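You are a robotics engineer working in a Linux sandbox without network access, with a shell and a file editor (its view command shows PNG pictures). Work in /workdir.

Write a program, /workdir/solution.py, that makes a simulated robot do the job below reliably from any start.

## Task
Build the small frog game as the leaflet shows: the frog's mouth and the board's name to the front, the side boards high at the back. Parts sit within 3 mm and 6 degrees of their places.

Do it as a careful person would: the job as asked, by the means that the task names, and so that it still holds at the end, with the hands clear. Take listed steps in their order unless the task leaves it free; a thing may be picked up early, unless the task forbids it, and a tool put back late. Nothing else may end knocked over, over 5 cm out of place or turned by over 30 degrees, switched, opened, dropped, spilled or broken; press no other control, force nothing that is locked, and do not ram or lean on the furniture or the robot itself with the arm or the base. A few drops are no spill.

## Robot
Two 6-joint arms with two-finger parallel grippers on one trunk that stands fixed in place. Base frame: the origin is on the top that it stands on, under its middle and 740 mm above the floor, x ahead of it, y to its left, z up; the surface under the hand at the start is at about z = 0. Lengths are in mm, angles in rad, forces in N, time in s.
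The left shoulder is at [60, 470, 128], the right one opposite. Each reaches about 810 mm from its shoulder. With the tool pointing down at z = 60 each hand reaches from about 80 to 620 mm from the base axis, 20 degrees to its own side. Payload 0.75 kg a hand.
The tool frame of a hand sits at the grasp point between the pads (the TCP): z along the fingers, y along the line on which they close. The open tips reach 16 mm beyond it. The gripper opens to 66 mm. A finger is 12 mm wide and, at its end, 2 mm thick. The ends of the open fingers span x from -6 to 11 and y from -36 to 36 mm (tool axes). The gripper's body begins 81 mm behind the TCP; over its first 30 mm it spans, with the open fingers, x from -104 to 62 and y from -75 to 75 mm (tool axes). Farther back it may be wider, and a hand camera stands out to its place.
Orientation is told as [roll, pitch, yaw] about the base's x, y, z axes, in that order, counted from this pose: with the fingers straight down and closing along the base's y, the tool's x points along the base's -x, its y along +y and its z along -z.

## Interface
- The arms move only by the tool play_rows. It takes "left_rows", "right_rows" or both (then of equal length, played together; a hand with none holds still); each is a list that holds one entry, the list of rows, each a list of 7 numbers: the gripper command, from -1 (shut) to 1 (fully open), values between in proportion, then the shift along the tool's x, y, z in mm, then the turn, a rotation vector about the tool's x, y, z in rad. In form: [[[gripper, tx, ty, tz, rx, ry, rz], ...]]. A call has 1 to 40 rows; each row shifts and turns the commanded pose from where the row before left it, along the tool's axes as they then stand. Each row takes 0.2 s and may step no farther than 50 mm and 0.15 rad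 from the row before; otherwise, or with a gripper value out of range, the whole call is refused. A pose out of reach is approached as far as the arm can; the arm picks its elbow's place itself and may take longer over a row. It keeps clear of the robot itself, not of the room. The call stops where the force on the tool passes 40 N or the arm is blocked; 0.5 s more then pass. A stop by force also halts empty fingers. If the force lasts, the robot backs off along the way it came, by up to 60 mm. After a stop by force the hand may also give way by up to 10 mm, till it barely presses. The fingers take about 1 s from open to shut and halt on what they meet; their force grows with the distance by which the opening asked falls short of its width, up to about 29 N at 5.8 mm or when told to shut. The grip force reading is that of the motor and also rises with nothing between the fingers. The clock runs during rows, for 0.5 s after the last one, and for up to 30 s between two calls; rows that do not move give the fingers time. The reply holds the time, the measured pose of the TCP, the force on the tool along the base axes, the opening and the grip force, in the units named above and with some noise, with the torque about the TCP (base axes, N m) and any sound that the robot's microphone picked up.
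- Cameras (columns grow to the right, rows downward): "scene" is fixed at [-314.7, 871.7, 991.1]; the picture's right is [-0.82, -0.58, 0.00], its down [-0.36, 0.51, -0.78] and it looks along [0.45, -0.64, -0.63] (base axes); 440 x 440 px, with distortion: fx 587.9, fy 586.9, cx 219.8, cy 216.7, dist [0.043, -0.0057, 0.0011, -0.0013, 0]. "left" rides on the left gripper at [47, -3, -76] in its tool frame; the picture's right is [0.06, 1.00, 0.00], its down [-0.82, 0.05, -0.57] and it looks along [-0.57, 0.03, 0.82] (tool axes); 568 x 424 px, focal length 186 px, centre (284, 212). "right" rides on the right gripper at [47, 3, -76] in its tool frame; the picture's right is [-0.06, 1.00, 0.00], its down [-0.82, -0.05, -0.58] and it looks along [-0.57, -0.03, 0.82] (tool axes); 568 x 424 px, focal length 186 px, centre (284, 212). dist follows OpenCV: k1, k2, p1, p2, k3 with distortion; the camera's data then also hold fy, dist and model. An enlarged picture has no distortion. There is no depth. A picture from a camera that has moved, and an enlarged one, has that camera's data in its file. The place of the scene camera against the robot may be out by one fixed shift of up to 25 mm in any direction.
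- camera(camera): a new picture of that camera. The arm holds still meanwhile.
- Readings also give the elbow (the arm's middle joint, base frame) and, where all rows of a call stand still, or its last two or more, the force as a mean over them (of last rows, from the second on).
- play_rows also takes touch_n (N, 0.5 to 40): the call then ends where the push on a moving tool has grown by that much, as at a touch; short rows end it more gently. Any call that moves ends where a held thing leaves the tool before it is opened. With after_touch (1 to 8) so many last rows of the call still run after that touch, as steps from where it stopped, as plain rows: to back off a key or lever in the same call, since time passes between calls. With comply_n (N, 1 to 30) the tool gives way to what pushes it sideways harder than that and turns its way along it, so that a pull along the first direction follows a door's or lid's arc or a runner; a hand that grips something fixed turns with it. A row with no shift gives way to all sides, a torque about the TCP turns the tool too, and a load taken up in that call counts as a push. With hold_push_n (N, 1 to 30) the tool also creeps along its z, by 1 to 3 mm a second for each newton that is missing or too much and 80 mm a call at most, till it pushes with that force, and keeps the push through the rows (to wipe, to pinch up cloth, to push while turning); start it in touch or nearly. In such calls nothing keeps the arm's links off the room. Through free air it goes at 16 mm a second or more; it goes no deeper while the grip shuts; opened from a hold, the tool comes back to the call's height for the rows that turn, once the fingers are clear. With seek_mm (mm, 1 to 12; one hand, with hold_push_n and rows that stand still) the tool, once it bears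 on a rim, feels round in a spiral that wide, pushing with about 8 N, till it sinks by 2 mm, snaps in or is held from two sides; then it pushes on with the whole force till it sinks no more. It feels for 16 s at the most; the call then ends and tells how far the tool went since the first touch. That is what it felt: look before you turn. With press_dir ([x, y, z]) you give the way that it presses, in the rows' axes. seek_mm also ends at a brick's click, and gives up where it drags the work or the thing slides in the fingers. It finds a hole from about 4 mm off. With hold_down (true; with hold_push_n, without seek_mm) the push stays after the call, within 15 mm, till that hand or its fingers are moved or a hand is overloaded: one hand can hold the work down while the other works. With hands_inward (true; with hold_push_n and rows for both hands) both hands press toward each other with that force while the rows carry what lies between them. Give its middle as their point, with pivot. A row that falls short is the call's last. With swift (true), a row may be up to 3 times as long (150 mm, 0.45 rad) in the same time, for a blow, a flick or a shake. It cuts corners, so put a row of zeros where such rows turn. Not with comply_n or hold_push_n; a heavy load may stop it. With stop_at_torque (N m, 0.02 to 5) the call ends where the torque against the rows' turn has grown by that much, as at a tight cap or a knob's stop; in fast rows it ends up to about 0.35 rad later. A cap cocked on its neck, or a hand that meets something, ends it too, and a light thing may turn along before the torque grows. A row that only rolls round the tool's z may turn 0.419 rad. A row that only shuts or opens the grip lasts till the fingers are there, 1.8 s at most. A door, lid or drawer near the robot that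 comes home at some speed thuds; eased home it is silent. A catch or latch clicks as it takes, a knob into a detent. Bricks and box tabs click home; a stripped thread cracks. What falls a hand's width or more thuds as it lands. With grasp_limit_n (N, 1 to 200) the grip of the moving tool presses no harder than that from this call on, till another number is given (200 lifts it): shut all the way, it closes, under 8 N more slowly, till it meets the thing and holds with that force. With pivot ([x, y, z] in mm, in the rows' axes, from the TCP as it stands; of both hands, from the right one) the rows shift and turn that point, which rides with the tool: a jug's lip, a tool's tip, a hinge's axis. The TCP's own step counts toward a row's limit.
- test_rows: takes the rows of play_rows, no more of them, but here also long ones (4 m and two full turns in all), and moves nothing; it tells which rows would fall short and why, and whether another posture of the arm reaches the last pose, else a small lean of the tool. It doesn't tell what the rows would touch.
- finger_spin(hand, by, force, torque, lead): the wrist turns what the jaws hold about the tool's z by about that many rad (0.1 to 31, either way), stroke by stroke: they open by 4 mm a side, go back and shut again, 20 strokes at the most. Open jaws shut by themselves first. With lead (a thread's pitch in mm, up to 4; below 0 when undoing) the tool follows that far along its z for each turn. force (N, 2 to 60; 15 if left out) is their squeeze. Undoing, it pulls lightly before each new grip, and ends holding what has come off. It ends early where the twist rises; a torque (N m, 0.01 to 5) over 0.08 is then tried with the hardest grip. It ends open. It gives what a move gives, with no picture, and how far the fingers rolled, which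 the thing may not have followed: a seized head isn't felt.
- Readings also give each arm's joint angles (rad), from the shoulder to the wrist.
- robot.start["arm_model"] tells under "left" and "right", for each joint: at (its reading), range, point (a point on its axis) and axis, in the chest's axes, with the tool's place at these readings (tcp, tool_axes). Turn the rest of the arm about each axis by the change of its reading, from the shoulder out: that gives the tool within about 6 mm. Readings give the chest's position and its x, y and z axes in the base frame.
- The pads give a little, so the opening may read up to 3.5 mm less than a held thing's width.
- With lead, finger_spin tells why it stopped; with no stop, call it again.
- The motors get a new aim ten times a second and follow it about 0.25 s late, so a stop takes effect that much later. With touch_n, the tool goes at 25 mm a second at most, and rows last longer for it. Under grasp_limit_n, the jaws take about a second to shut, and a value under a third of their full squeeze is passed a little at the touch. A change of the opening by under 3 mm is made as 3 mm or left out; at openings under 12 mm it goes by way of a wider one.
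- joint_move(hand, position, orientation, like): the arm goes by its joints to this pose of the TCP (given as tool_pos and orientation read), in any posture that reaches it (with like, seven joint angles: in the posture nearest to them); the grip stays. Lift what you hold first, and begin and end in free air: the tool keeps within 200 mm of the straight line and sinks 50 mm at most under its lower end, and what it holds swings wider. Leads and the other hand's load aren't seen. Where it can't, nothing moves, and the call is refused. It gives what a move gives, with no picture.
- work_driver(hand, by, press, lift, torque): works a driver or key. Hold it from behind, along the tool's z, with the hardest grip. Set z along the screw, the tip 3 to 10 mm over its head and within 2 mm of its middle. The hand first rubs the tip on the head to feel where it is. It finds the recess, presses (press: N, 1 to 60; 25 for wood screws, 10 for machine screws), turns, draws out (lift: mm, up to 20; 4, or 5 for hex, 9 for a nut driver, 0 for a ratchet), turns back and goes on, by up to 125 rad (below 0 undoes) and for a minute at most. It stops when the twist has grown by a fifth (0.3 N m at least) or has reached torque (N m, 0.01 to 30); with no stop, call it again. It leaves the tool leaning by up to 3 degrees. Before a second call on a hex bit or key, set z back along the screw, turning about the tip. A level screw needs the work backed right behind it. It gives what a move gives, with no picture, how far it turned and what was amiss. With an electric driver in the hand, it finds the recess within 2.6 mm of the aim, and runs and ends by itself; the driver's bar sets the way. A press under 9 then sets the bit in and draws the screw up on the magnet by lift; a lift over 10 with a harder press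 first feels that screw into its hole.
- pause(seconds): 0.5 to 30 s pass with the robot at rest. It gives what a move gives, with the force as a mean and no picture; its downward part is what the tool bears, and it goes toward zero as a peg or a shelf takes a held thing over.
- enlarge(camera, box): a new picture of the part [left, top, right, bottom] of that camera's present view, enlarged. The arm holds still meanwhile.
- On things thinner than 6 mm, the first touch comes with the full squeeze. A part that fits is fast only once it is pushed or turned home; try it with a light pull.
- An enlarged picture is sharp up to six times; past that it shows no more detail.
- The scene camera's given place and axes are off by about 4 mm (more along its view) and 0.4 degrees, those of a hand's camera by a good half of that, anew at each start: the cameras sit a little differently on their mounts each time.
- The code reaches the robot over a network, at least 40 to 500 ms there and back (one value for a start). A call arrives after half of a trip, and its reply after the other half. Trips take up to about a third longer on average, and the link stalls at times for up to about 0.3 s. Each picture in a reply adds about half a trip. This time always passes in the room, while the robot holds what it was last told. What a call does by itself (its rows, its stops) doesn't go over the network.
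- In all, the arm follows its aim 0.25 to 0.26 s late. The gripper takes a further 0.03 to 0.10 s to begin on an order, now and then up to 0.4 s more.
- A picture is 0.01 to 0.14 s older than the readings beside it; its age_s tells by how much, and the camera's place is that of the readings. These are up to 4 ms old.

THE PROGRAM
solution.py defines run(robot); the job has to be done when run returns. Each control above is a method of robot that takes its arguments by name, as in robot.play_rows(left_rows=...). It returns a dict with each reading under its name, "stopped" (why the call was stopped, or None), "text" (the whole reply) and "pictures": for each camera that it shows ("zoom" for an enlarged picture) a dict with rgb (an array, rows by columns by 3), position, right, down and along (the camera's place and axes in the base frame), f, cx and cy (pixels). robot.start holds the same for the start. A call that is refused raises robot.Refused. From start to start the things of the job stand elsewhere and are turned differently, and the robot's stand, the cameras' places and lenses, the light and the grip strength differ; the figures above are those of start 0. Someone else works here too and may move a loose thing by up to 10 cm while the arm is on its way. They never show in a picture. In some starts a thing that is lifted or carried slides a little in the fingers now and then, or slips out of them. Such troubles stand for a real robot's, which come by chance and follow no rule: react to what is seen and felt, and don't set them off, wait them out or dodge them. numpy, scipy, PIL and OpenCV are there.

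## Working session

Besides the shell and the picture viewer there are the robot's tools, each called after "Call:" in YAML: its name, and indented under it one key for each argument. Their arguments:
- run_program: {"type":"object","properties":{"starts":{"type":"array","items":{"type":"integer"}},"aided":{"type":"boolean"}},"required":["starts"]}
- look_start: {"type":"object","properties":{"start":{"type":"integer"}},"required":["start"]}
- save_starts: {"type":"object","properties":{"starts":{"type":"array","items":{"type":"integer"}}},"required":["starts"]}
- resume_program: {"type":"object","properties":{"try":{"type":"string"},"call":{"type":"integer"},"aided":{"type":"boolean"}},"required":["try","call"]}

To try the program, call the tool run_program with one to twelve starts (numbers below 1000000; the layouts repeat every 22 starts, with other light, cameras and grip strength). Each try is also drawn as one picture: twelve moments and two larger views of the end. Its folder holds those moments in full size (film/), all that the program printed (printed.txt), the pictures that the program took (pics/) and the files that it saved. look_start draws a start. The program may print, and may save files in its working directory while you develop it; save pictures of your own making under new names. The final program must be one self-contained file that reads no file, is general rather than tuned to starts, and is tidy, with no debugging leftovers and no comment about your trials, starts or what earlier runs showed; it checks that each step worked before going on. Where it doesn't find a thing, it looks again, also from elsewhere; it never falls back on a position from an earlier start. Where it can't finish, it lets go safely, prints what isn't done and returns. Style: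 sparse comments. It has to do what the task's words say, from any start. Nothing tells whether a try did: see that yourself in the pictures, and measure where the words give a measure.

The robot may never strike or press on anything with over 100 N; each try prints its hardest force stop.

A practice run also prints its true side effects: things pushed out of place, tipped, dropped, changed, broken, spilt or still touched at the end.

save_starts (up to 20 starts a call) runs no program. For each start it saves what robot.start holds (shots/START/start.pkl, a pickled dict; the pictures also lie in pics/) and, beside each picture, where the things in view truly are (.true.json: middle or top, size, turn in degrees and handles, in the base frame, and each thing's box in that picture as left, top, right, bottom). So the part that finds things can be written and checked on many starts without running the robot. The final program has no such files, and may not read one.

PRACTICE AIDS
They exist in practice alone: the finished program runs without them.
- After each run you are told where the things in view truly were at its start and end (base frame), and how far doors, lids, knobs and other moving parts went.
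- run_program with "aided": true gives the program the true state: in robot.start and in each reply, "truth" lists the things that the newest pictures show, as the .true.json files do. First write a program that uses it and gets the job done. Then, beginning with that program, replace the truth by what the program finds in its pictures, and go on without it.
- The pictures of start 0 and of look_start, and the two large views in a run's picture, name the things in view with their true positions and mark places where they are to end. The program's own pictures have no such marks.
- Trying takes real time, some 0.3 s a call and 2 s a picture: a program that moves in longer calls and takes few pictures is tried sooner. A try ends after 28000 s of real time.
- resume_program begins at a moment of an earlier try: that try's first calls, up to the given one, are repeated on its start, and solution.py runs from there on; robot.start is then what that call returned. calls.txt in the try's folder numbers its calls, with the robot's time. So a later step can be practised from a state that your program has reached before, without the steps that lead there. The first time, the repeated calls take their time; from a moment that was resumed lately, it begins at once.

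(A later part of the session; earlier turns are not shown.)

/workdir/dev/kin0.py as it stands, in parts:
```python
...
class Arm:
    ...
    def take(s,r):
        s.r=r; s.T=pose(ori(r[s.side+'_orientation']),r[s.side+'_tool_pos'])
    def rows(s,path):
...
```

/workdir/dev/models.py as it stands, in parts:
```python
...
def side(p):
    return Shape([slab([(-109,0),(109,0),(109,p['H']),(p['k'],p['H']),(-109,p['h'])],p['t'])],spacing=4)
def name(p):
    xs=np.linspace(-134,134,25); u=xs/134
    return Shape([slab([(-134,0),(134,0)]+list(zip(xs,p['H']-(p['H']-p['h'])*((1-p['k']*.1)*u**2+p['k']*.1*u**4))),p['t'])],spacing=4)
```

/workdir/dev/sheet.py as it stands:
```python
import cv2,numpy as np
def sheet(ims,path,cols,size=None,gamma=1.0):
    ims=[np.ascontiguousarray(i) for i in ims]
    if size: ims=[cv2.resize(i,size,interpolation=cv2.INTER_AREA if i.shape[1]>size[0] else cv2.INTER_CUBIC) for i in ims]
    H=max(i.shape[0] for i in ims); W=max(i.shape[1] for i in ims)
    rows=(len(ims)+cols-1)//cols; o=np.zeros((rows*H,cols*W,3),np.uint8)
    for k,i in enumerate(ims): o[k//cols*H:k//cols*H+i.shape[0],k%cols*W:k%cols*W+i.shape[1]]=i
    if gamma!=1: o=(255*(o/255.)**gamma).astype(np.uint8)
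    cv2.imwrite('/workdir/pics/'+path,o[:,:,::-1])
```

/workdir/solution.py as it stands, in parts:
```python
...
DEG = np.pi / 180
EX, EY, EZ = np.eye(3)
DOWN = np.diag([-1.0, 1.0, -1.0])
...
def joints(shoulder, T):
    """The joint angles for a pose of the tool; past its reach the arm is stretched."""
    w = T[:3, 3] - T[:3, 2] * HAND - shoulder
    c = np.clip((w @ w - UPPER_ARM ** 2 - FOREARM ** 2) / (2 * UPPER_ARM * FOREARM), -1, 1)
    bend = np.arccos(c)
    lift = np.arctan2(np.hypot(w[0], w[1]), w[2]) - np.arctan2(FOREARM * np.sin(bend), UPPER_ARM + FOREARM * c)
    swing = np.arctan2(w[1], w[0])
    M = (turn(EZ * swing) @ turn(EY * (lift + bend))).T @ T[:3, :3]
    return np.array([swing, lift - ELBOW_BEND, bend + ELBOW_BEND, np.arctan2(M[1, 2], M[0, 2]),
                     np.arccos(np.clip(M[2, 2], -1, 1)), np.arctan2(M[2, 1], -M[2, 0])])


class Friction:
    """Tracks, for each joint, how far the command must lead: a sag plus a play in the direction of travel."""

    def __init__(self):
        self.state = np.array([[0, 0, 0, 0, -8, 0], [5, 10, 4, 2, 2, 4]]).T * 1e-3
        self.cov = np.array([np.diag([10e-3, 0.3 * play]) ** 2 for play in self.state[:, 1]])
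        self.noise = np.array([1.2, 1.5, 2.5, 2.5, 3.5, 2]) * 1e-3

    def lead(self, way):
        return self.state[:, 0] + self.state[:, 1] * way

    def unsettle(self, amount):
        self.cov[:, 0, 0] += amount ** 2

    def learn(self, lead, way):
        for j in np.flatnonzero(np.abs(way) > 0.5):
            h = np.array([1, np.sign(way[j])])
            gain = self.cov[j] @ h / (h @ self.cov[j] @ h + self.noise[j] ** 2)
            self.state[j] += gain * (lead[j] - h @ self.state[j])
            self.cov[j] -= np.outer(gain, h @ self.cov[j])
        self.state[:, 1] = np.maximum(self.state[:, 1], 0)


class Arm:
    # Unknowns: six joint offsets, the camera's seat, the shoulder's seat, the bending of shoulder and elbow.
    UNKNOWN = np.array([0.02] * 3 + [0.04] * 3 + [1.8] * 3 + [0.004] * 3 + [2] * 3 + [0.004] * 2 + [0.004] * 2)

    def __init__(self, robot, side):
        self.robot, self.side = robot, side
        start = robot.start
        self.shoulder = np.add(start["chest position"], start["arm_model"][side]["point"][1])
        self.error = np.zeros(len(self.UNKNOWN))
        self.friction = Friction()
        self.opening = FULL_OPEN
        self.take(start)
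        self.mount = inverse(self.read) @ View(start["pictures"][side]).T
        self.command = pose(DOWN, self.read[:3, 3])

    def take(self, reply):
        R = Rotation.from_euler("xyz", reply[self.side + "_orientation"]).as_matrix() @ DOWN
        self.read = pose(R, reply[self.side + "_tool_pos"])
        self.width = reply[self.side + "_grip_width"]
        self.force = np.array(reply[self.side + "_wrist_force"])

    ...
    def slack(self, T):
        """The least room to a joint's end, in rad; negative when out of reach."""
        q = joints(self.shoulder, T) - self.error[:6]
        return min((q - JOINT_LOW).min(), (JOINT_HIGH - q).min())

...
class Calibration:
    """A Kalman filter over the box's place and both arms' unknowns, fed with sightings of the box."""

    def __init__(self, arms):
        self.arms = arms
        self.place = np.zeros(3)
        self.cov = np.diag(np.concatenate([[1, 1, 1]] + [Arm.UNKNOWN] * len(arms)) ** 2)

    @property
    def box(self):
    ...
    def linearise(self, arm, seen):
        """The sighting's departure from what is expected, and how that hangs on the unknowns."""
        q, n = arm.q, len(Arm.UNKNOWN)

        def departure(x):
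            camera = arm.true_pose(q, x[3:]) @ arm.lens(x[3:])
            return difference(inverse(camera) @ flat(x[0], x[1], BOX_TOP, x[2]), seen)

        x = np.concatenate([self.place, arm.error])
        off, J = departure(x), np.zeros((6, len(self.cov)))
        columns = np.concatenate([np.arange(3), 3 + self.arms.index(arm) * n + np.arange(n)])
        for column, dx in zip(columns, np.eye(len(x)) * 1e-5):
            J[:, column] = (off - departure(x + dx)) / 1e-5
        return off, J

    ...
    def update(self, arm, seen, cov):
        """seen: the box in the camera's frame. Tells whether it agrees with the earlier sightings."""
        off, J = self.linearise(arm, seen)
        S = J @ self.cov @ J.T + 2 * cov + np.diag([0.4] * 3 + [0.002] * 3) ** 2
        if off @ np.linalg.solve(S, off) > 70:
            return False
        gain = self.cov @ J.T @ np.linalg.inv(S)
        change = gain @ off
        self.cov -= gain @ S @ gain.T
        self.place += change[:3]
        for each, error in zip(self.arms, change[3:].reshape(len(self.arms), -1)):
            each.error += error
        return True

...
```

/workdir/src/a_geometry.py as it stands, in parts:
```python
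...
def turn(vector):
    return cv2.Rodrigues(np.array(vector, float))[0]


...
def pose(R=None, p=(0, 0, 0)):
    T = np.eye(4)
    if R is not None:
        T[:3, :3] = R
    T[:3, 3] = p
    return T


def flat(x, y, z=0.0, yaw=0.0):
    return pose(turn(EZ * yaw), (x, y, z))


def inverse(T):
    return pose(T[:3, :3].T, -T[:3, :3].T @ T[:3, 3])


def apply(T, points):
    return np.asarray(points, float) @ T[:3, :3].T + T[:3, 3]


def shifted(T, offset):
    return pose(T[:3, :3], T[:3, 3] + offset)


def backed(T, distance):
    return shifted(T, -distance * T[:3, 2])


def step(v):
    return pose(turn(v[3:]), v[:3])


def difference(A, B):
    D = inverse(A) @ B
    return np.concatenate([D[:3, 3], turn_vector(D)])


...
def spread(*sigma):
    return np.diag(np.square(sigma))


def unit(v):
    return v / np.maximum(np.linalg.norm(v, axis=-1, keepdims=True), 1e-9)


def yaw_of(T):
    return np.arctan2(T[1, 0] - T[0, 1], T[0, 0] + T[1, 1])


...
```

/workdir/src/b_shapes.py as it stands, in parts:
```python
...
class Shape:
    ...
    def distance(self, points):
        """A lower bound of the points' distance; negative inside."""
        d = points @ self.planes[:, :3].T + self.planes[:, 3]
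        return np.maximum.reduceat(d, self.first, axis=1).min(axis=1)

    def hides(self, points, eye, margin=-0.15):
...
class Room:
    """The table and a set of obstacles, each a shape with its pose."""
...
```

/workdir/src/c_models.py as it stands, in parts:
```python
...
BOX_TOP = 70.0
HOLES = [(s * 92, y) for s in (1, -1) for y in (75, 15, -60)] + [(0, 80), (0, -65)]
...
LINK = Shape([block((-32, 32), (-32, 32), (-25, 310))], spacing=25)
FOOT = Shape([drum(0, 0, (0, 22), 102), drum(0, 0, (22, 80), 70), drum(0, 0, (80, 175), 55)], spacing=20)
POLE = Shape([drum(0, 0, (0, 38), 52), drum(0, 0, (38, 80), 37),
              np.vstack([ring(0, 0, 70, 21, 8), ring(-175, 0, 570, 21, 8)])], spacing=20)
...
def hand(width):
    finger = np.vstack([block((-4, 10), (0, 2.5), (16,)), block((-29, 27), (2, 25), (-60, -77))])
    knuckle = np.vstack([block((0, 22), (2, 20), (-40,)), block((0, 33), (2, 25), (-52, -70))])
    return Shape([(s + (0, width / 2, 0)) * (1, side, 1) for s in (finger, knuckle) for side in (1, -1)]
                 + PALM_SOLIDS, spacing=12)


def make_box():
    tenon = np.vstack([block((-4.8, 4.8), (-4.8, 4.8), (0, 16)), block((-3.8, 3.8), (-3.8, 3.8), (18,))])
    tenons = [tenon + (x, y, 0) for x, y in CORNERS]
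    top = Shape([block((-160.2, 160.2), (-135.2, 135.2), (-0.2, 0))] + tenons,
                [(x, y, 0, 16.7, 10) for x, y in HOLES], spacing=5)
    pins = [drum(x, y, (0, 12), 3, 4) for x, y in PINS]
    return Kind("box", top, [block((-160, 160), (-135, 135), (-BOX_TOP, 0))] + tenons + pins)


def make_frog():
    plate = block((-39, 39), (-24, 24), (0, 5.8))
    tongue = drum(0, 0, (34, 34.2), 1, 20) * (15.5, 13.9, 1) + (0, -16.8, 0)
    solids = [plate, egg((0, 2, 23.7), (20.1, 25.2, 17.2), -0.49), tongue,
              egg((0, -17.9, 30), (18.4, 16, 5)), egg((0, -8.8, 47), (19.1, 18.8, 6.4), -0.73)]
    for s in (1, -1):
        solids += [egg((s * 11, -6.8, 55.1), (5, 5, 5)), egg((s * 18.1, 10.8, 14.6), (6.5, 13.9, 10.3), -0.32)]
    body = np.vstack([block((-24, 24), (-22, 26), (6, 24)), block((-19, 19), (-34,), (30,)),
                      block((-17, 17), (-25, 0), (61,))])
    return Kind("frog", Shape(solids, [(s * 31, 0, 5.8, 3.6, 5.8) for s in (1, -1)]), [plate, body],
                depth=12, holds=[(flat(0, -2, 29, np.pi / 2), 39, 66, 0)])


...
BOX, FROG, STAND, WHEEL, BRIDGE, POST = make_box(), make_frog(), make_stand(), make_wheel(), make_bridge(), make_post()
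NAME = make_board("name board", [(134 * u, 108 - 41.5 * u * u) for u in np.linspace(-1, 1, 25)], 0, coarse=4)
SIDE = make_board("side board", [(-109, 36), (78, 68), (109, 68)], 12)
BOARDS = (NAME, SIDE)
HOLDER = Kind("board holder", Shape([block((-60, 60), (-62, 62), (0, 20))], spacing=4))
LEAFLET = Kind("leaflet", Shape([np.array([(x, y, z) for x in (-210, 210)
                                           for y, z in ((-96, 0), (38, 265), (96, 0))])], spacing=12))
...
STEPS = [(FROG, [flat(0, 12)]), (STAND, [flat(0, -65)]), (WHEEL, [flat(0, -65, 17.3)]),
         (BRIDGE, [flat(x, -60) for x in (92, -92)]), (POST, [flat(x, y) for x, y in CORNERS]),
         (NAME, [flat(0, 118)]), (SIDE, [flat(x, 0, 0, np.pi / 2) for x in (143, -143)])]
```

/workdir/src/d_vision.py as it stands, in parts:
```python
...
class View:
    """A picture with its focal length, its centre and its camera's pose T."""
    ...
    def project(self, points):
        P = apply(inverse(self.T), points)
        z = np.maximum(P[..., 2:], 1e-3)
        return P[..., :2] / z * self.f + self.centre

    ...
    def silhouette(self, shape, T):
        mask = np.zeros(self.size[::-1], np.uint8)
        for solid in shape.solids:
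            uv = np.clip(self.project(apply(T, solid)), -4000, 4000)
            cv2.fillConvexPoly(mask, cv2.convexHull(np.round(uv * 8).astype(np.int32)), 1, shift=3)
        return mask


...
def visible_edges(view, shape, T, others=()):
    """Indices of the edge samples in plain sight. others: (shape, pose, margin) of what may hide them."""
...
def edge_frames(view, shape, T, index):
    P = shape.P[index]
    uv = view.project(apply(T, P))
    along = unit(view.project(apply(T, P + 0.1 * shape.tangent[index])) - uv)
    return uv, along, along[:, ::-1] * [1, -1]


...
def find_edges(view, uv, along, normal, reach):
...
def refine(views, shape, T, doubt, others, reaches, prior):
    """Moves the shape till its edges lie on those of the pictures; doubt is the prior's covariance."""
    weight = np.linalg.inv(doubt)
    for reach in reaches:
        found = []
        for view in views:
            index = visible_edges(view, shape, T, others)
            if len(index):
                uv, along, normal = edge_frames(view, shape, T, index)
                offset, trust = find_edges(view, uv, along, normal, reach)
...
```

```bash
cd /workdir && cat > src/e_arm.py <<'EOF'

# -------------------------------------------------------------------- arms

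UPPER_ARM, ELBOW_BEND, FOREARM, HAND = 305.85, 0.1959, 300.0, 199.8
JOINT_LOW = np.array([-2.95, -1.7, 0.42, -2.9, 0.15, -2.95])
JOINT_HIGH = np.array([2.95, 1.17, 3.0, 2.9, 2.13, 2.95])
FULL_OPEN = 66.0


class Trouble(Exception):
    pass


class Stopped(Trouble):
    pass


def links(shoulder, q):
    R = turn(EZ * q[0])
    upper = pose(R @ turn(EY * (q[1] + ELBOW_BEND)), shoulder)
    return upper, pose(R @ turn(EY * (q[1] + q[2])), apply(upper, EZ * UPPER_ARM))


def forward(shoulder, q):
    fore = links(shoulder, q)[1]
    R = fore[:3, :3] @ turn(EZ * q[3]) @ turn(EY * q[4]) @ turn(EZ * q[5])
    return pose(R, apply(fore, EZ * FOREARM) + R[:, 2] * HAND)


def joints(shoulder, T):
    """The joint angles for a pose of the tool; past its reach the arm is stretched."""
    w = T[:3, 3] - T[:3, 2] * HAND - shoulder
    c = min(max((w @ w - UPPER_ARM ** 2 - FOREARM ** 2) / (2 * UPPER_ARM * FOREARM), -1), 1)
    bend = np.arccos(c)
    lift = np.arctan2(np.hypot(w[0], w[1]), w[2]) - np.arctan2(FOREARM * np.sin(bend), UPPER_ARM + FOREARM * c)
    swing = np.arctan2(w[1], w[0])
    M = (turn(EZ * swing) @ turn(EY * (lift + bend))).T @ T[:3, :3]
    return np.array([swing, lift - ELBOW_BEND, bend + ELBOW_BEND, np.arctan2(M[1, 2], M[0, 2]),
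                     np.arctan2(np.hypot(M[0, 2], M[1, 2]), M[2, 2]), np.arctan2(M[2, 1], -M[2, 0])])


def eased(n):
    t = np.arange(1, n + 1) / n
    return t if n < 4 else 0.5 * t + 0.25 * (1 - np.cos(np.pi * t))


def line(A, B, pace):
    d = difference(A, B)
    n = int(max(np.linalg.norm(d[:3]) / pace, np.linalg.norm(d[3:]) / 0.06)) + 1
    return [A @ step(d * t) for t in eased(n)]


class Friction:
    """Tracks, for each joint, how far the command must lead: a sag plus a play in the direction of travel."""

    def __init__(self):
        self.state = np.array([[0, 0, 10, 0, -15, 0], [5, 11, 5, 2, 2, 4]]).T * 1e-3
        self.cov = np.array([spread(10e-3, 0.2 * play) for play in self.state[:, 1]])
        self.noise = np.array([1.2, 1.5, 2.5, 2.5, 3.5, 2]) * 1e-3

    def lead(self, way):
        return self.state[:, 0] + self.state[:, 1] * way

    def unsettle(self, amount):
        self.cov[:, 0, 0] += amount ** 2

    def learn(self, lead, way):
        if np.abs(lead - self.lead(way)).max() > 0.06:
            return
        for j in np.flatnonzero(way):
            h = np.array([1, way[j]])
            gain = self.cov[j] @ h / (h @ self.cov[j] @ h + self.noise[j] ** 2)
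            self.state[j] += gain * (lead[j] - h @ self.state[j])
            self.cov[j] -= np.outer(gain, h @ self.cov[j])
        self.state[:, 1] = np.maximum(self.state[:, 1], 0)


class Arm:
    """An arm and its camera. Its poses are true ones: the readings, corrected by what calibration has found."""

    # Joint offsets, the camera's seat, the shoulder's seat, the bending of shoulder and elbow, and a local rest.
    UNKNOWN = np.array([0.02] * 3 + [0.04] * 3 + [1.8] * 3 + [0.004] * 3 + [2] * 3 + [0.004] * 4
                       + [0.45] * 3 + [0.002] * 3)

    def __init__(self, robot, side):
        self.robot, self.side = robot, side
        start = robot.start
        self.shoulder = np.add(start["chest position"], start["arm_model"][side]["point"][1])
        self.error = np.zeros(len(self.UNKNOWN))
        self.friction = Friction()
        self.opening = FULL_OPEN
        self.take(start)
        self.first_view = View.of(start["pictures"][side])
        self.mount = inverse(self.read) @ self.first_view.T
        self.command = pose(DOWN, self.read[:3, 3])
        self.home = pose(DOWN, (*(self.shoulder[:2] + (230, 0)), 270))

    def take(self, reply):
        R = Rotation.from_euler("xyz", reply[self.side + "_orientation"]).as_matrix() @ DOWN
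        self.read = pose(R, reply[self.side + "_tool_pos"])
        self.width = reply[self.side + "_grip_width"]

    @property
    def q(self):
        return joints(self.shoulder, self.read)

    @property
    def T(self):
        return self.true_pose(self.q, self.error)

    def true_pose(self, q, error):
        upper, fore = np.sin(q[1] + ELBOW_BEND), np.sin(q[1] + q[2])
        bending = [0, error[17] * (upper + 0.7 * fore), error[18] * fore, 0, 0, 0]
        seat = pose(turn([error[15], error[16], 0]), self.shoulder + error[12:15])
        return seat @ forward(np.zeros(3), q + error[:6] + bending) @ step(error[19:])

    def lens(self, error=None):
        return self.mount @ step((self.error if error is None else error)[6:12])

    def solve(self, T):
        goal = joints(self.shoulder, T)
        q = goal - self.error[:6]
        for _ in range(2):
            q = q + (goal - joints(self.shoulder, self.true_pose(q, self.error)) + np.pi) % (2 * np.pi) - np.pi
        return q

    def slack(self, T):
        """The least room to a joint's end, in rad; negative when out of reach."""
        q = joints(self.shoulder, T)
        return min((q - JOINT_LOW).min(), (JOINT_HIGH - q).min())

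    def bodies(self, T=None, width=None):
        T = self.T if T is None else T
        upper, fore = links(self.shoulder, joints(self.shoulder, T))
        return [(hand(2 * round((self.width if width is None else width) / 2)), T), (LINK, fore), (LINK, upper)]

    def play(self, commands):
        rows, last = [], self.command
        grip = float(np.clip(2 * self.opening / FULL_OPEN - 1, -1, 1))
        for T in commands:
            d = difference(last, T)
            n = int(max(np.linalg.norm(d[:3]) / 48, np.linalg.norm(d[3:]) / 0.145)) + 1
            for k in range(n):
                rows.append([grip, *map(float, turn(d[3:] * k / n).T @ d[:3] / n), *map(float, d[3:] / n)])
            last = T
        for i in range(0, len(rows), 40):
            reply = self.robot.play_rows(**{self.side + "_rows": [rows[i:i + 40]]})
            self.take(reply)
            if reply["stopped"]:
                self.command = self.read
                self.friction.unsettle(0.01)
                raise Stopped(reply["stopped"])
        self.command = last

    def follow(self, poses, free=True):
        """Takes the tool through these poses, one a row; free tells that it touches nothing."""
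        last = start = self.q
        way, commands = np.zeros(6), []
        for T in poses:
            q = self.solve(T)
            moved = np.abs(q - last) > 0.001
            way, last = np.where(moved, np.sign(q - last), way), np.where(moved, q, last)
            commands.append(forward(self.shoulder, q + self.friction.lead(way)))
        self.play(commands)
        if free:
            self.friction.unsettle(0.0012 + 0.008 * min(np.abs(last - start).max(), 1))
            self.friction.learn(joints(self.shoulder, self.command) - self.q, way)

    def line(self, T, pace=12.0, free=True):
        self.follow(line(self.T, T, pace), free)

    def settle(self, T, tolerance, points=((0, 0, 0),), tries=5):
        """Corrects till these points of the tool's frame are that near their places; tells how near they came."""
        for left in range(tries, -1, -1):
            off = apply(T, points) - apply(self.T, points)
            miss = max(np.hypot(off[:, 0], off[:, 1]).max(), np.abs(off[:, 2]).max() / 2.5,
                       np.abs(difference(self.T, T)[3:]).max() * 50)
            if miss < tolerance or not left:
                return miss
            self.follow(line(self.T, T, 6) + [T])

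    def relax(self):
        self.play([forward(self.shoulder, self.q + self.friction.lead(0))] * 2)

    def grip(self, opening):
        self.opening = opening
        self.play([self.command])

    def look(self, box=None):
        if box is None:
            view = View.of(self.robot.camera(camera=self.side)["pictures"][self.side])
        else:
            view = View.of(self.robot.enlarge(camera=self.side, box=[float(v) for v in box])["pictures"]["zoom"])
        self.read = view.T @ inverse(self.mount)
        view.T = self.T @ self.lens()
        return view

    def look_at(self, points, border):
        """A picture enlarged on these points, with a border of that many mm."""
        whole = self.first_view
        P = apply(inverse(self.T @ self.lens()), points)
        depth = np.maximum(P[:, 2:], 20)
        uv = np.clip(P[:, :2] / depth * whole.f + whole.centre, 0, whole.size)
        part = np.clip(((np.ptp(uv, axis=0) + 2 * border * whole.f / depth.mean()) / whole.size).max(), 1 / 4, 1)
        corner = np.clip((uv.min(0) + uv.max(0) - whole.size * part) / 2, 0, whole.size * (1 - part))
        return self.look() if part > 0.9 else self.look([*corner, *(corner + whole.size * part)])


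class Calibration:
    """A Kalman filter over the box's place and both arms' unknowns, fed with sightings of the box."""

    def __init__(self, arms):
        self.columns = {arm: 3 + i * len(Arm.UNKNOWN) + np.arange(len(Arm.UNKNOWN)) for i, arm in enumerate(arms)}
        self.place = np.zeros(3)
        self.cov = spread(1, 1, 1, *np.tile(Arm.UNKNOWN, len(arms)))

    @property
    def T(self):
        return flat(self.place[0], self.place[1], BOX_TOP, self.place[2])

    def forget(self, columns, sigma):
        self.cov[columns], self.cov[:, columns] = 0, 0
        self.cov[np.ix_(columns, columns)] = spread(*sigma)

    def put_box(self, T):
        self.place = np.array([T[0, 3], T[1, 3], yaw_of(T)])
        self.forget([0, 1, 2], (20, 20, 0.1))

    def nudge_box(self):
        self.cov[:3, :3] += spread(0.4, 0.4, 0.002)

    def leave(self, arm):
        arm.error[-6:] = 0
        self.forget(self.columns[arm][-6:], Arm.UNKNOWN[-6:])

    def linearise(self, arm, seen):
        """The sighting's departure from what is expected, and how that hangs on the unknowns."""
        q = arm.q

        def departure(x):
            camera = arm.true_pose(q, x[3:]) @ arm.lens(x[3:])
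            return difference(inverse(camera) @ flat(x[0], x[1], BOX_TOP, x[2]), seen)

        x = np.concatenate([self.place, arm.error])
        off, J = departure(x), np.zeros((6, len(self.cov)))
        for column, dx in zip([0, 1, 2, *self.columns[arm]], np.eye(len(x)) * 1e-5):
            J[:, column] = (off - departure(x + dx)) / 1e-5
        return off, J

    def doubt(self, arm):
        """The covariance of the box's pose as this arm's camera would see it."""
        _, J = self.linearise(arm, inverse(arm.T @ arm.lens()) @ self.T)
        return J @ self.cov @ J.T

    def update(self, arm, seen, cov):
        """seen: the box in the camera's frame. Tells whether it agrees with the earlier sightings."""
        off, J = self.linearise(arm, seen)
        S = J @ self.cov @ J.T + 2 * cov + spread(0.15, 0.15, 0.15, 0.0007, 0.0007, 0.0007)
        if off @ np.linalg.solve(S, off) > 60:
            return False
        gain = self.cov @ J.T @ np.linalg.inv(S)
        change = gain @ off
        self.cov -= gain @ S @ gain.T
        self.place += change[:3]
        for each, columns in self.columns.items():
            each.error += change[columns]
        return True
EOF
cat > src/f_plan.py <<'EOF'

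# ---------------------------------------------------------------- planning

APPROACH = 70.0
WAY_COST = np.array([1.0, 1.0, 1.0, 0.5, 0.5, 0.35])
LOOKS = np.array([turn(EZ * a) @ turn(EY * tilt * DEG) @ turn(EZ * (roll - a)) @ DOWN
                  for tilt, n in ((0, 1), (14, 6), (28, 12), (42, 18), (56, 24), (68, 24))
                  for a in np.arange(n) * 2 * np.pi / n for roll in np.arange(16) * np.pi / 8])


class Thing:
    """Something in the room; it may ride on a carrier, which is an arm or the box."""

    def __init__(self, kind, T=None, carrier=None):
        self.kind, self.seat = kind, None
        self.put(T, carrier)

    def put(self, T, carrier=None):
        self.carrier = carrier
        self.local = T if carrier is None else inverse(carrier.T) @ T

    @property
    def T(self):
        return self.local if self.carrier is None else self.carrier.T @ self.local


class Route:
    """An arm's grasp and the pose that it takes the part to: a seat, a stop on the way, or the taker's hand."""

    def __init__(self, cost, arm, grasp, goal=None, seat=None, taker=None):
        self.cost, self.arm, self.grasp, self.goal, self.seat, self.taker = cost, arm, grasp, goal, seat, taker


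def cheapest(routes):
    return min(routes, key=lambda r: r.cost, default=None)


class Planner:
    """Knows where things are, and finds grasps, stops on the way, viewpoints and free paths."""

    def __init__(self, robot):
        self.arms = [Arm(robot, "left"), Arm(robot, "right")]
        self.box = Calibration(self.arms)
        self.things = []

    def partner(self, arm):
        return self.arms[arm is self.arms[0]]

    def load(self, arm):
        return next((t for t in self.things if t.carrier is arm), None)

    def known(self, *skip):
        return [t for t in self.things if t.local is not None and t not in skip]

    def room(self, *skip, extra=()):
        fixed = [(POLE, np.eye(4))] + [(FOOT, flat(*arm.shoulder[:2])) for arm in self.arms]
        return Room(fixed + [(t.kind.bulk, t.T) for t in self.known(*skip)] + list(extra))

    @staticmethod
    def clearance(arm, room, T, width, cargo=None):
        """cargo: a shape and its pose in the tool's frame."""
        (gripper, _), (_, fore), (_, upper) = arm.bodies(T, width)
        least = room.clearance(LINK, fore, room.clearance(gripper, T))
        least = min(least, LINK.distance(apply(inverse(upper) @ T, gripper.skin)).min() - 10)
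        if cargo:
            shape, C = cargo[0], T @ cargo[1]
            own = LINK.distance(apply(inverse(upper) @ C, shape.skin)).min()
            least = min(own, room.clearance(shape, C, least))
        return least

    def strain(self, arm, room, T, opening, rise, strict=True):
        """How awkward it is to come to the tool pose T, and to rise from it; infinite if it can't be done."""
        poses = [T, shifted(T, rise * EZ), backed(T, APPROACH), backed(T, APPROACH / 2)]
        slack = min(arm.slack(P) for P in poses[:3])
        if T[2, 2] > -0.6 or slack < (0.17 if strict else 0.03):
            return np.inf
        least = 30
        for P in poses:
            least = min(least, self.clearance(arm, room, P, opening))
            if least < (3 if strict else 0.5):
                return np.inf
        return 8 * max(0.5 - slack, 0) + 0.15 * max(12 - least, 0) + 6 * (1 + T[2, 2])

    def holds(self, kind, T, room, rise, release=False):
        """The arms and grasps that can hold a part of this kind at T."""
        routes = [Route(g.cost + self.strain(arm, room, T @ g.T, g.width + 12 if release else g.opening, rise), arm, g, T)
                  for arm in self.arms for g in kind.grasps]
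        return sorted((r for r in routes if r.cost < np.inf), key=lambda r: r.cost)

    def onward(self, part, seats, holds, strict=True):
        """The best way on from one of these holds: to a seat, else to where another grasp can take over."""
        kind, room = part.kind, self.room(part)
        goals = [(self.box.T @ seat @ flat(0, 0, 0, 2 * np.pi * k / kind.turns), seat)
                 for seat in seats for k in range(kind.turns)]
        rise = kind.depth + 12
        routes = [Route(h.cost + self.strain(h.arm, room, goal @ h.grasp.T, h.grasp.width + 12, rise, strict),
                        h.arm, h.grasp, goal, seat) for h in holds for goal, seat in goals]
        best = cheapest(r for r in routes if r.cost < np.inf)
        if best:
            return best
        takers = sorted((r for goal, _ in goals for r in self.holds(kind, goal, room, rise, True)), key=lambda r: r.cost)
        return (self.handover if kind in BOARDS else self.stopover)(part, room, holds, takers, strict)

    def route(self, part, seats):
        return self.onward(part, seats, self.holds(part.kind, part.T, self.room(part), 30))

    def stops(self, part, room):
        """Free poses on the box's top and on the table where the part can stand, those between the arms first."""
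        base = part.kind.bulk.corners[part.kind.bulk.corners[:, 2] < 0.1]
        box = self.box.T
        spots = [apply(box, (x, y, 0)) for x in np.arange(-138, 139, 23) for y in np.arange(-112, 113, 22.4)]
        spots += [np.array([x, y, 0.0]) for x in range(90, 500, 50) for y in range(-400, 401, 50)]
        for spot in sorted(spots, key=lambda p: np.hypot(0.3 * (p[0] - 170), p[1])):
            for yaw in np.arange(12 // part.kind.turns) * np.pi / 6:
                T = flat(*spot, yaw)
                feet = apply(inverse(box) @ T, base)[:, :2]
                if spot[2] and ((np.abs(feet) > (152, 127)).any()
                                or np.linalg.norm(feet[:, None] - HOLES, axis=2).min() < 21):
                    continue
                if room.clearance(part.kind.bulk, shifted(T, 9 * EZ)) > 8:
                    yield [T @ flat(0, 0, 0, 2 * np.pi * k / part.kind.turns) for k in range(part.kind.turns)]

    def stopover(self, part, room, holds, takers, strict):
        routes = []
        for poses in itertools.islice(self.stops(part, room), 400 if holds and takers else 0):
            bring = cheapest(Route(h.cost + self.strain(h.arm, room, T @ h.grasp.T, h.grasp.width + 12, 25, strict),
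                                   h.arm, h.grasp, T) for h in holds[:8] for T in poses)
            if bring.cost < np.inf:
                bring.cost += 10 + min(t.cost + self.strain(t.arm, room, T @ t.grasp.T, t.grasp.opening, 30)
                                       for t in takers[:8] for T in poses)
            if bring.cost < np.inf:
                routes.append(bring)
                if len(routes) > 12:
                    break
        return cheapest(routes)

    def handover(self, part, room, holds, takers, strict):
        places = [flat(x, y, z, s * yaw * DEG) for z in (200, 240) for x in (200, 260, 320) for y in (-60, 0, 60)
                  for yaw in (90, 60, 120) for s in (1, -1)]
        places = [T for T in places if room.clearance(part.kind.bulk, T) > 25]
        pairs = [(h, t) for h in holds for t in takers if h.arm is not t.arm]
        routes = []
        for h, t in sorted(pairs, key=lambda p: p[0].cost + p[1].cost):
            apart = min(Room([(hand(30), backed(h.grasp.T, a))]).clearance(hand(30), backed(t.grasp.T, b), table=False)
                        for a, b in ((0, 0), (0, APPROACH), (APPROACH, 0)))
            if apart < (28 if strict else 20):
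                continue
            for T in places:
                A, B = T @ h.grasp.T, T @ t.grasp.T
                cost = self.strain(h.arm, room, A, 30, 0, strict) + self.strain(t.arm, room, B, 30, 0, strict)
                if cost < np.inf and self.clearance(t.arm, Room(h.arm.bodies(A, 30)), B, 30) > 18:
                    routes.append(Route(10 + h.cost + t.cost + cost, h.arm, h.grasp, T, taker=t))
            if len(routes) > 20:
                break
        return cheapest(routes)

    def viewpoint(self, arm, target, distance, wish, subject=None):
        """A free tool pose whose camera has the target in plain sight ahead; wish gives each orientation's cost."""
        partner = self.partner(arm)
        room = self.room(extra=partner.bodies())
        blockers = [(t.kind.bulk, t.T) for t in self.known(subject)] + partner.bodies()[1:]
        now, choices = arm.q, []
        for R, scale in itertools.product(LOOKS, (1, 1.25)):
            T = pose(R, target - R @ (arm.mount[:3, 3] + EZ * distance * scale))
            slack = arm.slack(T)
            if slack > 0.12:
                effort = np.abs(joints(arm.shoulder, T) - now) @ WAY_COST
                choices.append((wish(R) + 0.1 * effort + scale + max(0.4 - slack, 0), T))
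        for _, T in sorted(choices, key=lambda c: c[0]):
            eye = apply(T, arm.mount[:3, 3])
            if not any(shape.hides(apply(inverse(W), [target]), apply(inverse(W), eye), 0)[0] for shape, W in blockers):
                if self.clearance(arm, room, T, FULL_OPEN) > 28:
                    return T
        return None

    def path(self, arm, goal):
        """Tool poses along straight lines in joint space, round the obstacles by way of raised poses."""
        load, shoulder = self.load(arm), arm.shoulder
        cargo = load and (load.kind.bulk, load.local)
        width = max(arm.width, arm.opening)
        room = self.room(load, extra=self.partner(arm).bodies())
        ends = [arm.T, goal]
        leeway = [self.clearance(arm, room, T, width, cargo) - 1.5 for T in ends]
        nodes = [joints(shoulder, T) for T in ends]
        for T in ends:
            inward = unit((shoulder - T[:3, 3]) * (1, 1, 0))
            for up, pull in itertools.product((0, 40, 90, 150, 220), (0, 70, 160, -90)):
                q = joints(shoulder, shifted(T, up * EZ + pull * inward))
                nodes += [np.clip(q, JOINT_LOW + 0.1, JOINT_HIGH - 0.1)] if up or pull else []
        nodes += [np.array([swing, lift, 1.5, 0, 1.6, roll]) for swing in np.linspace(nodes[0][0], nodes[1][0], 3)
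                  for lift in (-0.45, 0) for roll in np.linspace(nodes[0][5], nodes[1][5], 3)]
        nodes = np.array(nodes)

        def stretch(i, j, pace):
            change = nodes[j] - nodes[i]
            length = np.linalg.norm(np.diff([forward(shoulder, nodes[i] + change * t)[:3, 3]
                                             for t in (0, 0.5, 1)], axis=0), axis=1).sum()
            n = int(max(length / pace, np.abs(change).max() * 290 / pace)) + 1
            return [forward(shoulder, nodes[i] + change * t) for t in eased(n)]

        def free(T):
            margin = min(18, *(gap + 0.25 * np.linalg.norm(T[:3, 3] - end[:3, 3]) for gap, end in zip(leeway, ends)))
            return self.clearance(arm, room, T, width, cargo) > margin

        cost = np.abs(nodes[:, None] - nodes) @ WAY_COST + 0.25
        cost[:, [i for i in range(2, len(nodes)) if not free(forward(shoulder, nodes[i]))]] = 0
        passed = set()
        for _ in range(400):
            before = dijkstra(cost, indices=0, return_predecessors=True)[1]
            if before[1] < 0:
                break
            legs = [(before[1], 1)]
            while legs[0][0]:
                legs.insert(0, (before[legs[0][0]], legs[0][0]))
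            for leg in legs:
                if leg not in passed and not all(map(free, stretch(*leg, 18))):
                    cost[leg] = 0
                    break
                passed.add(leg)
            else:
                return [T for leg in legs for T in stretch(*leg, 24 if load else 32)]
        raise Trouble(f"no free way for the {arm.side} arm")
EOF
cat > dev/lib.py <<'EOF'
import glob,pickle,sys,json,time
for _f in sorted(glob.glob('/workdir/src/[a-x]_*.py')): exec(compile(open(_f).read(),_f,'exec'))
sys.path.insert(0,'/workdir/dev')
from sheet import sheet
np.set_printoptions(precision=2,suppress=True,linewidth=200)
KINDS={k.name:k for k in (BOX,FROG,STAND,WHEEL,BRIDGE,POST,NAME,SIDE,HOLDER,LEAFLET)}
def draw(view,items,others=(),s=2,gamma=1.):
    im=cv2.resize(view.rgb,None,fx=s,fy=s,interpolation=cv2.INTER_CUBIC)
    if gamma!=1: im=(255*(im/255.)**gamma).astype(np.uint8)
    for shape,T in items:
        i=visible_edges(view,shape,T,others)
        if not len(i): continue
        uv,al,n=edge_frames(view,shape,T,i); off,tr=find_edges(view,uv,al,n,2)
        for p,o,t in zip(uv,off,tr):
            cv2.circle(im,tuple(np.round(((p+.5)*s-.5)*8).astype(int)),8,(0,255,255) if abs(o)<1.2 and t>.2 else (255,0,255),-1,cv2.LINE_AA,3)
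    return im
def crop(view,shape,T,im,s=2,pad=15):
    uv=np.clip(view.project(apply(T,shape.corners)),0,view.size); a=np.maximum(uv.min(0)-pad,0); b=np.minimum(uv.max(0)+pad,view.size)
    a,b=(a*s).astype(int),(b*s).astype(int); return im[a[1]:b[1],a[0]:b[0]]
def outline(im,view,shape,T,s=2,col=(255,255,0)):
    m=cv2.resize(view.silhouette(shape,T),None,fx=s,fy=s,interpolation=cv2.INTER_NEAREST)
    cv2.drawContours(im,cv2.findContours(m,cv2.RETR_LIST,cv2.CHAIN_APPROX_NONE)[0],-1,col,1)
from scipy.spatial import cKDTree
def fitdims(build,P,free,data,rounds=5,reach=3,verbose=True,sig=[30,30,30,.2,.2,.2],ps=3.):
    """data: list of [views,T,others]"""
    for it in range(rounds):
        S=build(P); key=lambda s:np.hstack([s.P,s.n1+s.n2,np.abs(s.tangent)]); D=[]
        for k in free:
            S2=build({**P,k:P[k]+.01}); d,j=cKDTree(key(S2)).query(key(S)); D.append(np.where(d[:,None]<.1,(S2.P[j]-S.P)/.01,0))
        D=np.array(D); H=np.eye(len(free))/ps**2; g=np.zeros(len(free)); sh=[]
        for d in data:
            f=refine(d[0],S,d[1],spread(*sig),d[2],(reach,2),d[1]); d[1]=T=f.T; sh.append(f.share)
            Hh=np.zeros((6+len(free),)*2); Hh[:6,:6]=np.diag(1/np.array(sig)**2); gg=np.zeros(6+len(free))
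            for v in d[0]:
                i=visible_edges(v,S,T,d[2])
                if not len(i): continue
                uv,al,n=edge_frames(v,S,T,i); e,tr=find_edges(v,uv,al,n,reach); C=inverse(v.T)@T; Q=apply(C,S.P[i]); xy=Q[:,:2]/Q[:,2:]
                pull=np.column_stack([n,-np.sum(n*xy,1)])*v.f/Q[:,2:]@C[:3,:3]
                J=np.hstack([pull,np.cross(S.P[i],pull),np.einsum('knj,nj->nk',D[:,i],pull)]); w=tr/(1+(e/(reach*.4))**2/2)**2
                Hh+=J.T@(J*w[:,None]); gg+=J.T@(w*e)
            K=Hh[6:,:6]@np.linalg.inv(Hh[:6,:6]); H+=Hh[6:,6:]-K@Hh[:6,6:]; g+=gg[6:]-K@gg[:6]
        dx=np.linalg.solve(H,g)
        for k,x in zip(free,dx): P[k]+=float(np.clip(x,-1.5,1.5))
    sd=np.sqrt(np.diag(np.linalg.inv(H)))
    if verbose: print('share',np.round(np.percentile(sh,[0,50,100]),2),' '.join(f'{k}={P[k]:.2f}({s:.2f})' for k,s in zip(free,sd)))
    return build(P)
ALL=pickle.load(open('/workdir/dev/truth.pkl','rb'))
exec(open('/workdir/dev/truth.py').read())
def fitto(i,w,h): k=min(w/i.shape[1],h/i.shape[0]); return cv2.resize(i,None,fx=k,fy=k,interpolation=cv2.INTER_AREA)
def fitsheet(data,S,name='a.png',cols=3,size=500,gamma=.7):
    sheet([fitto(crop(d[0][0],S,d[1],draw(d[0][0],[(S,d[1])],d[2],gamma=gamma)),size,size*.75) for d in data],name,cols)
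class FakeRobot:
    def __init__(s,n): s.start=pickle.load(open(f'/workdir/shots/{n}/start.pkl','rb'))
EOF
cat > dev/truth.py <<'EOF'
def truth_things(ts):
    out=[]
    for t in ts:
        for key,k in (('game box',BOX),('iron frog',FROG),('stand',STAND),('wheel',WHEEL),('bridge',BRIDGE),('post',POST),('name',NAME),('side',SIDE),('holder',HOLDER),('leaflet',LEAFLET)):
            if key in t['name']:
                out.append((k,flat(*t['centre'][:2],70 if k is BOX else t['foot_top_z'][0],t['yaw']*DEG+(np.pi/2 if k is HOLDER else 0))@flat(0,5 if k is FROG else 0)))
    return out
EOF
cat > dev/dry.py <<'EOF'
import sys; sys.path.insert(0,'/workdir/dev')
from lib import *
def world(s,things=None):
    W=Planner(FakeRobot(s))
    for k,T in things or truth_things(ALL[s]):
        if k is BOX: W.box.put_box(T); W.things.append(Thing(k,T,W.box))
        else: W.things.append(Thing(k,T))
    for a in W.arms: a.read=a.home
    return W
def tilt(T): return round(np.arccos(-T[2,2])/DEG)
def dry(W):
    out=[]
    def go(a,T):
        try: p=W.path(a,T); n=len(p)
        except Trouble as e: out.append('NOPATH'); n=0
        a.read=T; return n
    for kind,seats in STEPS:
        seats=list(seats)
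        while seats:
            cand=[(W.route(t,seats),t) for t in W.things if t.kind is kind and t.seat is None]
            cand=[c for c in cand if c[0]]
            if not cand: out.append(f'NOROUTE {kind.name}'); break
            r,t=min(cand,key=lambda c:c[0].cost); a=r.arm; o=W.partner(a)
            if o.read is not o.home: go(o,o.home)
            T=t.T@r.grasp.T; a.opening=a.width=r.grasp.opening; go(a,backed(T,APPROACH)); a.read=T; t.put(t.T,a); a.opening=0; a.width=r.grasp.width; a.read=shifted(T,30*EZ)
            txt=f'{kind.name[:2]}{a.side[0].upper()}{tilt(T)}'
            if r.taker:
                go(a,r.goal@r.grasp.T); b=r.taker.arm; b.opening=b.width=30; B=r.goal@r.taker.grasp.T; go(b,backed(B,APPROACH)); b.read=B; t.put(t.T,b); b.opening=0;b.width=6; a.opening=a.width=30; a.read=backed(a.read,APPROACH); go(a,a.home)
                txt+=f'>H{tilt(B)}({r.cost:.0f})'; a=b; r=W.onward(t,seats,[Route(0,b,r.taker.grasp)],False)
            T=r.goal@r.grasp.T; go(a,shifted(T,((kind.depth if r.seat is not None else 10)+12)*EZ))
            if kind in BOARDS:
                n=t.T[:3,1]; o=W.partner(a); V=W.viewpoint(o,apply(t.T,(0,0,25)),260,lambda R:3*(1-abs(R[:,2]@n))+2*abs(R[:,0]@t.T[:3,0]),t)
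                txt+=f' w{np.arccos(abs(V[:3,2]@n))/DEG:.0f}' if V is not None else ' NOVIEW'
                if V is not None: go(o,V)
            a.read=T; t.put(r.goal,W.box); a.opening=a.width=r.grasp.width+12; a.read=backed(T,APPROACH)
            if r.seat is not None: t.seat=r.seat; seats=[s for s in seats if s is not r.seat]
            out.append(txt+('~' if r.seat is None else '')+f'({r.cost:.0f})')
    return out
if __name__=='__main__':
    for s in map(int,sys.argv[1:]):
        t0=time.time(); print(s,' '.join(dry(world(s))),f'{time.time()-t0:.0f}s',flush=True)
EOF
(python dev/dry.py 0 1 2 3 4 5 6 7 8 9 > /tmp/d1 2>&1 &); timeout 500 python dev/dry.py 10 11 12 13 14 15 16 17 18 19 > /tmp/d2 2>&1; sleep 10; cat /tmp/d1 /tmp/d2
```

```text
0 NOROUTE frog miR0(2) paR15(2) brR0(0) brR15~(11) NOPATH brL0(0) poR0(0) poR15(1) poR40(6) poR15~(11) poL0(0) naL15 w31(1) siL0 w23(0) siL15>H28(16) w23(1) 9s
1 NOROUTE frog miR0(1) paR15(2) brR0(0) brR28(4) poR0(0) poR15(1) poR28(4) poR0~(10) poL0(0) naL28 w22(5) siL0 w22(0) siL15>H28(16) w22(1) 10s
2 NOROUTE frog miR15(2) paR15(3) brR0(0) brL15(1) poR0(0) poR15(1) poR40(7) poR0~(11) poL0(0) naL28 w22(6) siL0 w22(0) siL15>H28(16) w22(1) 11s
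3 NOROUTE frog miR0(1) paR0(4) brR0(1) brR28(5) poR0(0) poR15(1) poR40(5) poR0~(10) poL0(0) naL15 w23(2) siL0 w23(0) NOROUTE side board 8s
4 NOROUTE frog miR15(3) paR40(8) brR28(4) brR0~(10) brL0(0) poR0(0) poR15(1) poR28(2) poR0~(10) poL0(0) naL28>H28(18) w22(1) siL0 w34(0) siL15 w22(2) 10s
5 NOROUTE frog miR0(1) paR0(3) brR0(0) brR15(1) poR0(0) poR0(0) poL15(1) poR28(2) naL28 w22(5) siL0 w22(0) siL28>H15(16) w22(0) 7s
6 NOROUTE frog miR0(1) paR0(2) brR0(0) brR15(1) poR0(0) poR15(1) poR15(1) poR0~(10) poL0(0) naL0 w25(0) siL0 w25(1) siL15 w25(2) 8s
7 NOROUTE frog miR0(1) paR15(2) brR0(0) brR28(3) poR0(0) poR15(1) poR40(5) poR0~(11) poL0(0) naL28 w22(6) siL0 w22(0) siL15>H28(16) w22(1) 9s
8 NOROUTE frog miR0(2) paR15(4) brR0(0) brR28(4) poR0(0) poR15(1) poR40(5) poR0~(11) poL15(1) naL28 w22(8) siL0 w22(0) NOROUTE side board 8s
9 NOROUTE frog miR0(1) paR0(1) brR0(0) brR15(2) poR0(0) poR15(1) poR28(3) poR0~(11) poL15(1) naL28>H28(19) w22(2) siL0 w22(0) siL15>H28(17) w22(1) 9s
10 NOROUTE frog miR0(1) paR15(3) brR0(0) brR28(4) poR0(0) poR15(1) poR40(5) poR0~(10) poL0(0) naL28 w22(5) siL0 w22(0) NOROUTE side board 7s
11 NOROUTE frog miR0(1) paR15(3) brR0(0) brR28(5) poR0(0) poR15(1) poR40(6) poR15~(11) poL15(1) naL28 w22(6) siL0 w22(0) NOROUTE side board 8s
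12 NOROUTE frog miR0(1) paR15(2) brR0(1) brR0~(11) NOPATH brL0(0) poR0(0) poR15(1) poR40(6) poR0~(11) poL0(0) naL15 w22(4) siL0 w22(0) siL15>H28(16) w22(1) 11s
13 NOROUTE frog miR0(1) paR15(2) brL0(0) brR0(1) poR0(0) poR15(1) poR40(5) poR15~(13) poL15(1) naL28 w22(7) siL0 w22(0) NOROUTE side board 9s
14 NOROUTE frog miR28(5) paR0~(14) paL15(2) brR15(1) brR0~(10) brL0(0) poR0(0) poR15(1) poL28(4) poR0~(10) poL0(0) naL0 w46(2) siL0 w22(0) siL28>H15(19) w22(1) 13s
15 NOROUTE frog miR0(1) paR0(1) NOPATH brR15(1) brR28(4) poR0(0) poR0(0) poR28(2) poR15~(12) poL15(1) naL40 w22(9) siL0 w22(0) siL28>H15(20) w22(3) 8s
16 NOROUTE frog miR15(2) paR15(3) brR15(1) brR28(4) poR0(0) poR15(1) poR40(8) poR28~(13) poL0(0) naL0 w23(0) siL15 w23(1) siL0 w45(3) 8s
17 NOROUTE frog miR28(3) paR40(8) brR28(3) brR0~(10) brL0(0) poR0(0) poR28(2) poR28(2) poR15~(12) poL0(0) naL28>H28(17) w23(1) siL0 w31(0) siL15 w31(4) 11s
18 NOROUTE frog miR0(1) paR0(2) brR0(0) NOPATH brR15(3) poR0(0) poR15(1) poR28(3) poR0~(10) poL0(0) naL28 w22(5) siL0 w22(0) NOROUTE side board 9s
19 NOROUTE frog miR0(1) paR0(1) brR15(1) brR0(1) poR0(0) poR15(1) poR28(3) poR0~(10) poL0(0) naL0 w22(0) siL0 w22(1) NOROUTE side board 8s
```

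```bash
cd /workdir && sed -i 's/pins = \[drum(x, y, (0, 12), 3, 4)/pins = [drum(x, y, (0, 8), 3, 4)/; s/holds=\[(flat(0, -2, 29, np.pi \/ 2), 39, 66, 0)\]/holds=[(flat(0, -1, 30, np.pi \/ 2), 39, 66, 0)]/' src/c_models.py && cat > /tmp/g.py <<'EOF'
import sys; sys.path.insert(0,'dev')
from dry import *
print({k:len(v.grasps) for k,v in KINDS.items()})
ho=Planner.handover
def d(g): return (round(g.T[0,3]),round(np.arcsin(g.T[0,2])/DEG),int(np.sign(g.T[0,0])))
def h2(self,part,room,holds,takers,strict):
    r=ho(self,part,room,holds,takers,strict)
    if r is None: print('holds',[(h.arm.side[0],*d(h.grasp)) for h in holds]); print('takers',[(h.arm.side[0],*d(h.grasp)) for h in takers])
    return r
Planner.handover=h2
pa=Planner.path
def p2(self,arm,goal):
    try: return pa(self,arm,goal)
    except Trouble:
        l=self.load(arm); room=self.room(l,extra=self.partner(arm).bodies()); print('nopath',arm.side,l and l.kind.name,arm.T[:3,3],goal[:3,3],[self.clearance(arm,room,T,max(arm.width,arm.opening),l and (l.kind.bulk,l.local)) for T in (arm.T,goal)]); raise
Planner.path=p2
for s in (3,19,18,0): print(s,' '.join(dry(world(s))))
EOF
python /tmp/g.py
```

```text
{'box': 0, 'frog': 14, 'mill stand': 28, 'paddle wheel': 14, 'bridge': 14, 'post': 28, 'name board': 66, 'side board': 64, 'board holder': 0, 'leaflet': 0}
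holds []
takers [('r', 14, 0, -1), ('r', 10, 0, 1), ('r', 44, 0, -1), ('r', 40, 0, 1), ('r', -16, 0, -1), ('r', -20, 0, 1), ('r', 14, 15, -1), ('r', 10, 15, 1), ('r', 44, 15, -1), ('r', 40, 15, 1), ('r', -16, 15, -1), ('r', -20, 15, 1), ('r', -20, -15, 1), ('r', -16, -15, -1), ('r', 14, 28, -1), ('r', 10, -15, 1), ('r', 14, -15, -1), ('r', -46, 0, -1), ('r', -50, 0, 1), ('r', 44, 28, -1), ('r', -20, 28, 1), ('r', 70, 0, 1), ('r', 74, 0, -1), ('r', 74, 15, -1), ('r', 70, 15, 1), ('r', -16, 28, -1), ('r', 10, 28, 1), ('r', 40, -15, 1), ('r', -50, 15, 1), ('r', 44, -15, -1), ('r', -46, 15, -1), ('r', -46, -15, -1), ('r', 40, 28, 1), ('r', -50, -15, 1), ('r', 74, 28, -1), ('r', 70, 28, 1), ('r', 44, 40, -1), ('r', 14, 40, -1), ('r', -20, -28, 1), ('r', 74, 40, -1), ('r', -50, -28, 1), ('r', 70, 40, 1)]
3 frR15(3) miR0(0) paR0(4) brR0(1) brR28(5) poR0(0) poR15(1) poR40(5) poR0~(10) poL0(0) naL15 w23(2) siL0 w23(0) NOROUTE side board
holds [('l', 14, 15, -1), ('l', -16, 0, -1), ('l', 14, 0, -1), ('l', -16, -15, -1), ('l', -16, 15, -1), ('l', 14, 28, -1), ('l', 44, 28, -1)]
takers [('l', 10, 0, 1), ('l', 40, 0, 1), ('l', -20, 0, 1), ('l', 10, -15, 1), ('r', 14, 15, -1), ('r', -16, 0, -1), ('l', 40, -15, 1), ('l', -20, -15, 1), ('r', -16, 15, -1), ('r', 44, 15, -1), ('r', 14, 28, -1), ('l', 70, 0, 1), ('l', -50, 0, 1), ('r', -46, 0, -1), ('l', 10, -28, 1), ('r', 44, 28, -1), ('l', 10, 15, 1), ('l', 40, 15, 1), ('l', -20, -28, 1), ('r', -16, 28, -1), ('r', 14, 0, -1), ('l', -50, -15, 1), ('l', 70, -15, 1), ('r', -46, 15, -1), ('l', 40, -28, 1), ('l', -20, 15, 1), ('r', 74, 28, -1), ('l', 70, 15, 1), ('l', -50, -28, 1), ('l', 70, -28, 1), ('r', 44, 40, -1), ('r', 14, 40, -1), ('r', 74, 40, -1)]
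19 frR15(2) miR0(0) paR0(1) brR15(1) brR0(1) poR0(0) poR15(1) poR28(3) poR0~(10) poL0(0) naL0 w22(0) siL0 w22(1) NOROUTE side board
nopath right bridge [ 399.21 -280.02   63.35] [276.9   92.18 127.35] [30.0, np.float64(16.000000000000057)]
holds [('l', 14, 0, -1), ('l', -16, 0, -1), ('l', -20, 0, 1), ('l', 10, 15, 1), ('l', 14, 15, -1), ('l', 10, 0, 1), ('l', -20, 15, 1), ('l', -16, 15, -1), ('l', -16, -15, -1), ('l', 40, 15, 1), ('l', 44, 15, -1), ('l', 14, 28, -1), ('l', 10, 28, 1), ('l', -20, -15, 1), ('l', 44, 28, -1), ('l', 40, 28, 1), ('l', -20, 28, 1), ('l', -16, 28, -1), ('l', 10, 40, 1), ('l', 14, 40, -1), ('l', -20, 40, 1), ('l', -16, 40, -1), ('l', 74, 28, -1), ('l', 70, 28, 1), ('l', 40, 40, 1), ('l', 44, 40, -1), ('l', -20, -28, 1), ('l', 74, 40, -1), ('l', 70, 40, 1)]
takers [('r', 14, 0, -1), ('r', 10, 0, 1), ('r', -16, 0, -1), ('r', -20, 0, 1), ('r', 14, 15, -1), ('r', 10, 15, 1), ('r', 40, 0, 1), ('r', 44, 0, -1), ('r', 44, 15, -1), ('r', 40, 15, 1), ('r', -16, 15, -1), ('r', -20, 15, 1), ('r', 14, 28, -1), ('r', -20, -15, 1), ('r', -16, -15, -1), ('r', -46, 0, -1), ('r', -50, 0, 1), ('r', 44, 28, -1), ('r', -20, 28, 1), ('r', 10, -15, 1), ('r', 14, -15, -1), ('r', 74, 15, -1), ('r', 70, 15, 1), ('r', 70, 0, 1), ('r', -16, 28, -1), ('r', 74, 0, -1), ('r', 10, 28, 1), ('r', -50, 15, 1), ('r', -46, 15, -1), ('r', 40, 28, 1), ('r', -46, -15, -1), ('r', -50, -15, 1), ('r', 74, 28, -1), ('r', 70, 28, 1), ('r', 40, -15, 1), ('r', 44, 40, -1), ('r', 14, 40, -1), ('r', 74, 40, -1), ('r', 70, 40, 1), ('r', -50, -28, 1)]
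18 frR15(2) miR0(1) paR0(2) brR0(0) NOPATH brR15(3) poR0(0) poR15(1) poR28(3) poR0~(10) poL0(0) naL28 w22(5) siL0 w22(0) NOROUTE side board
0 frR28(6) miR0(1) paR15(2) brR0(0) brR15~(11) brL0(0) poR0(0) poR15(1) poR40(6) poR15~(11) poL0(0) naL15 w31(1) siL0 w23(0) siL15>H28(16) w23(1)
```

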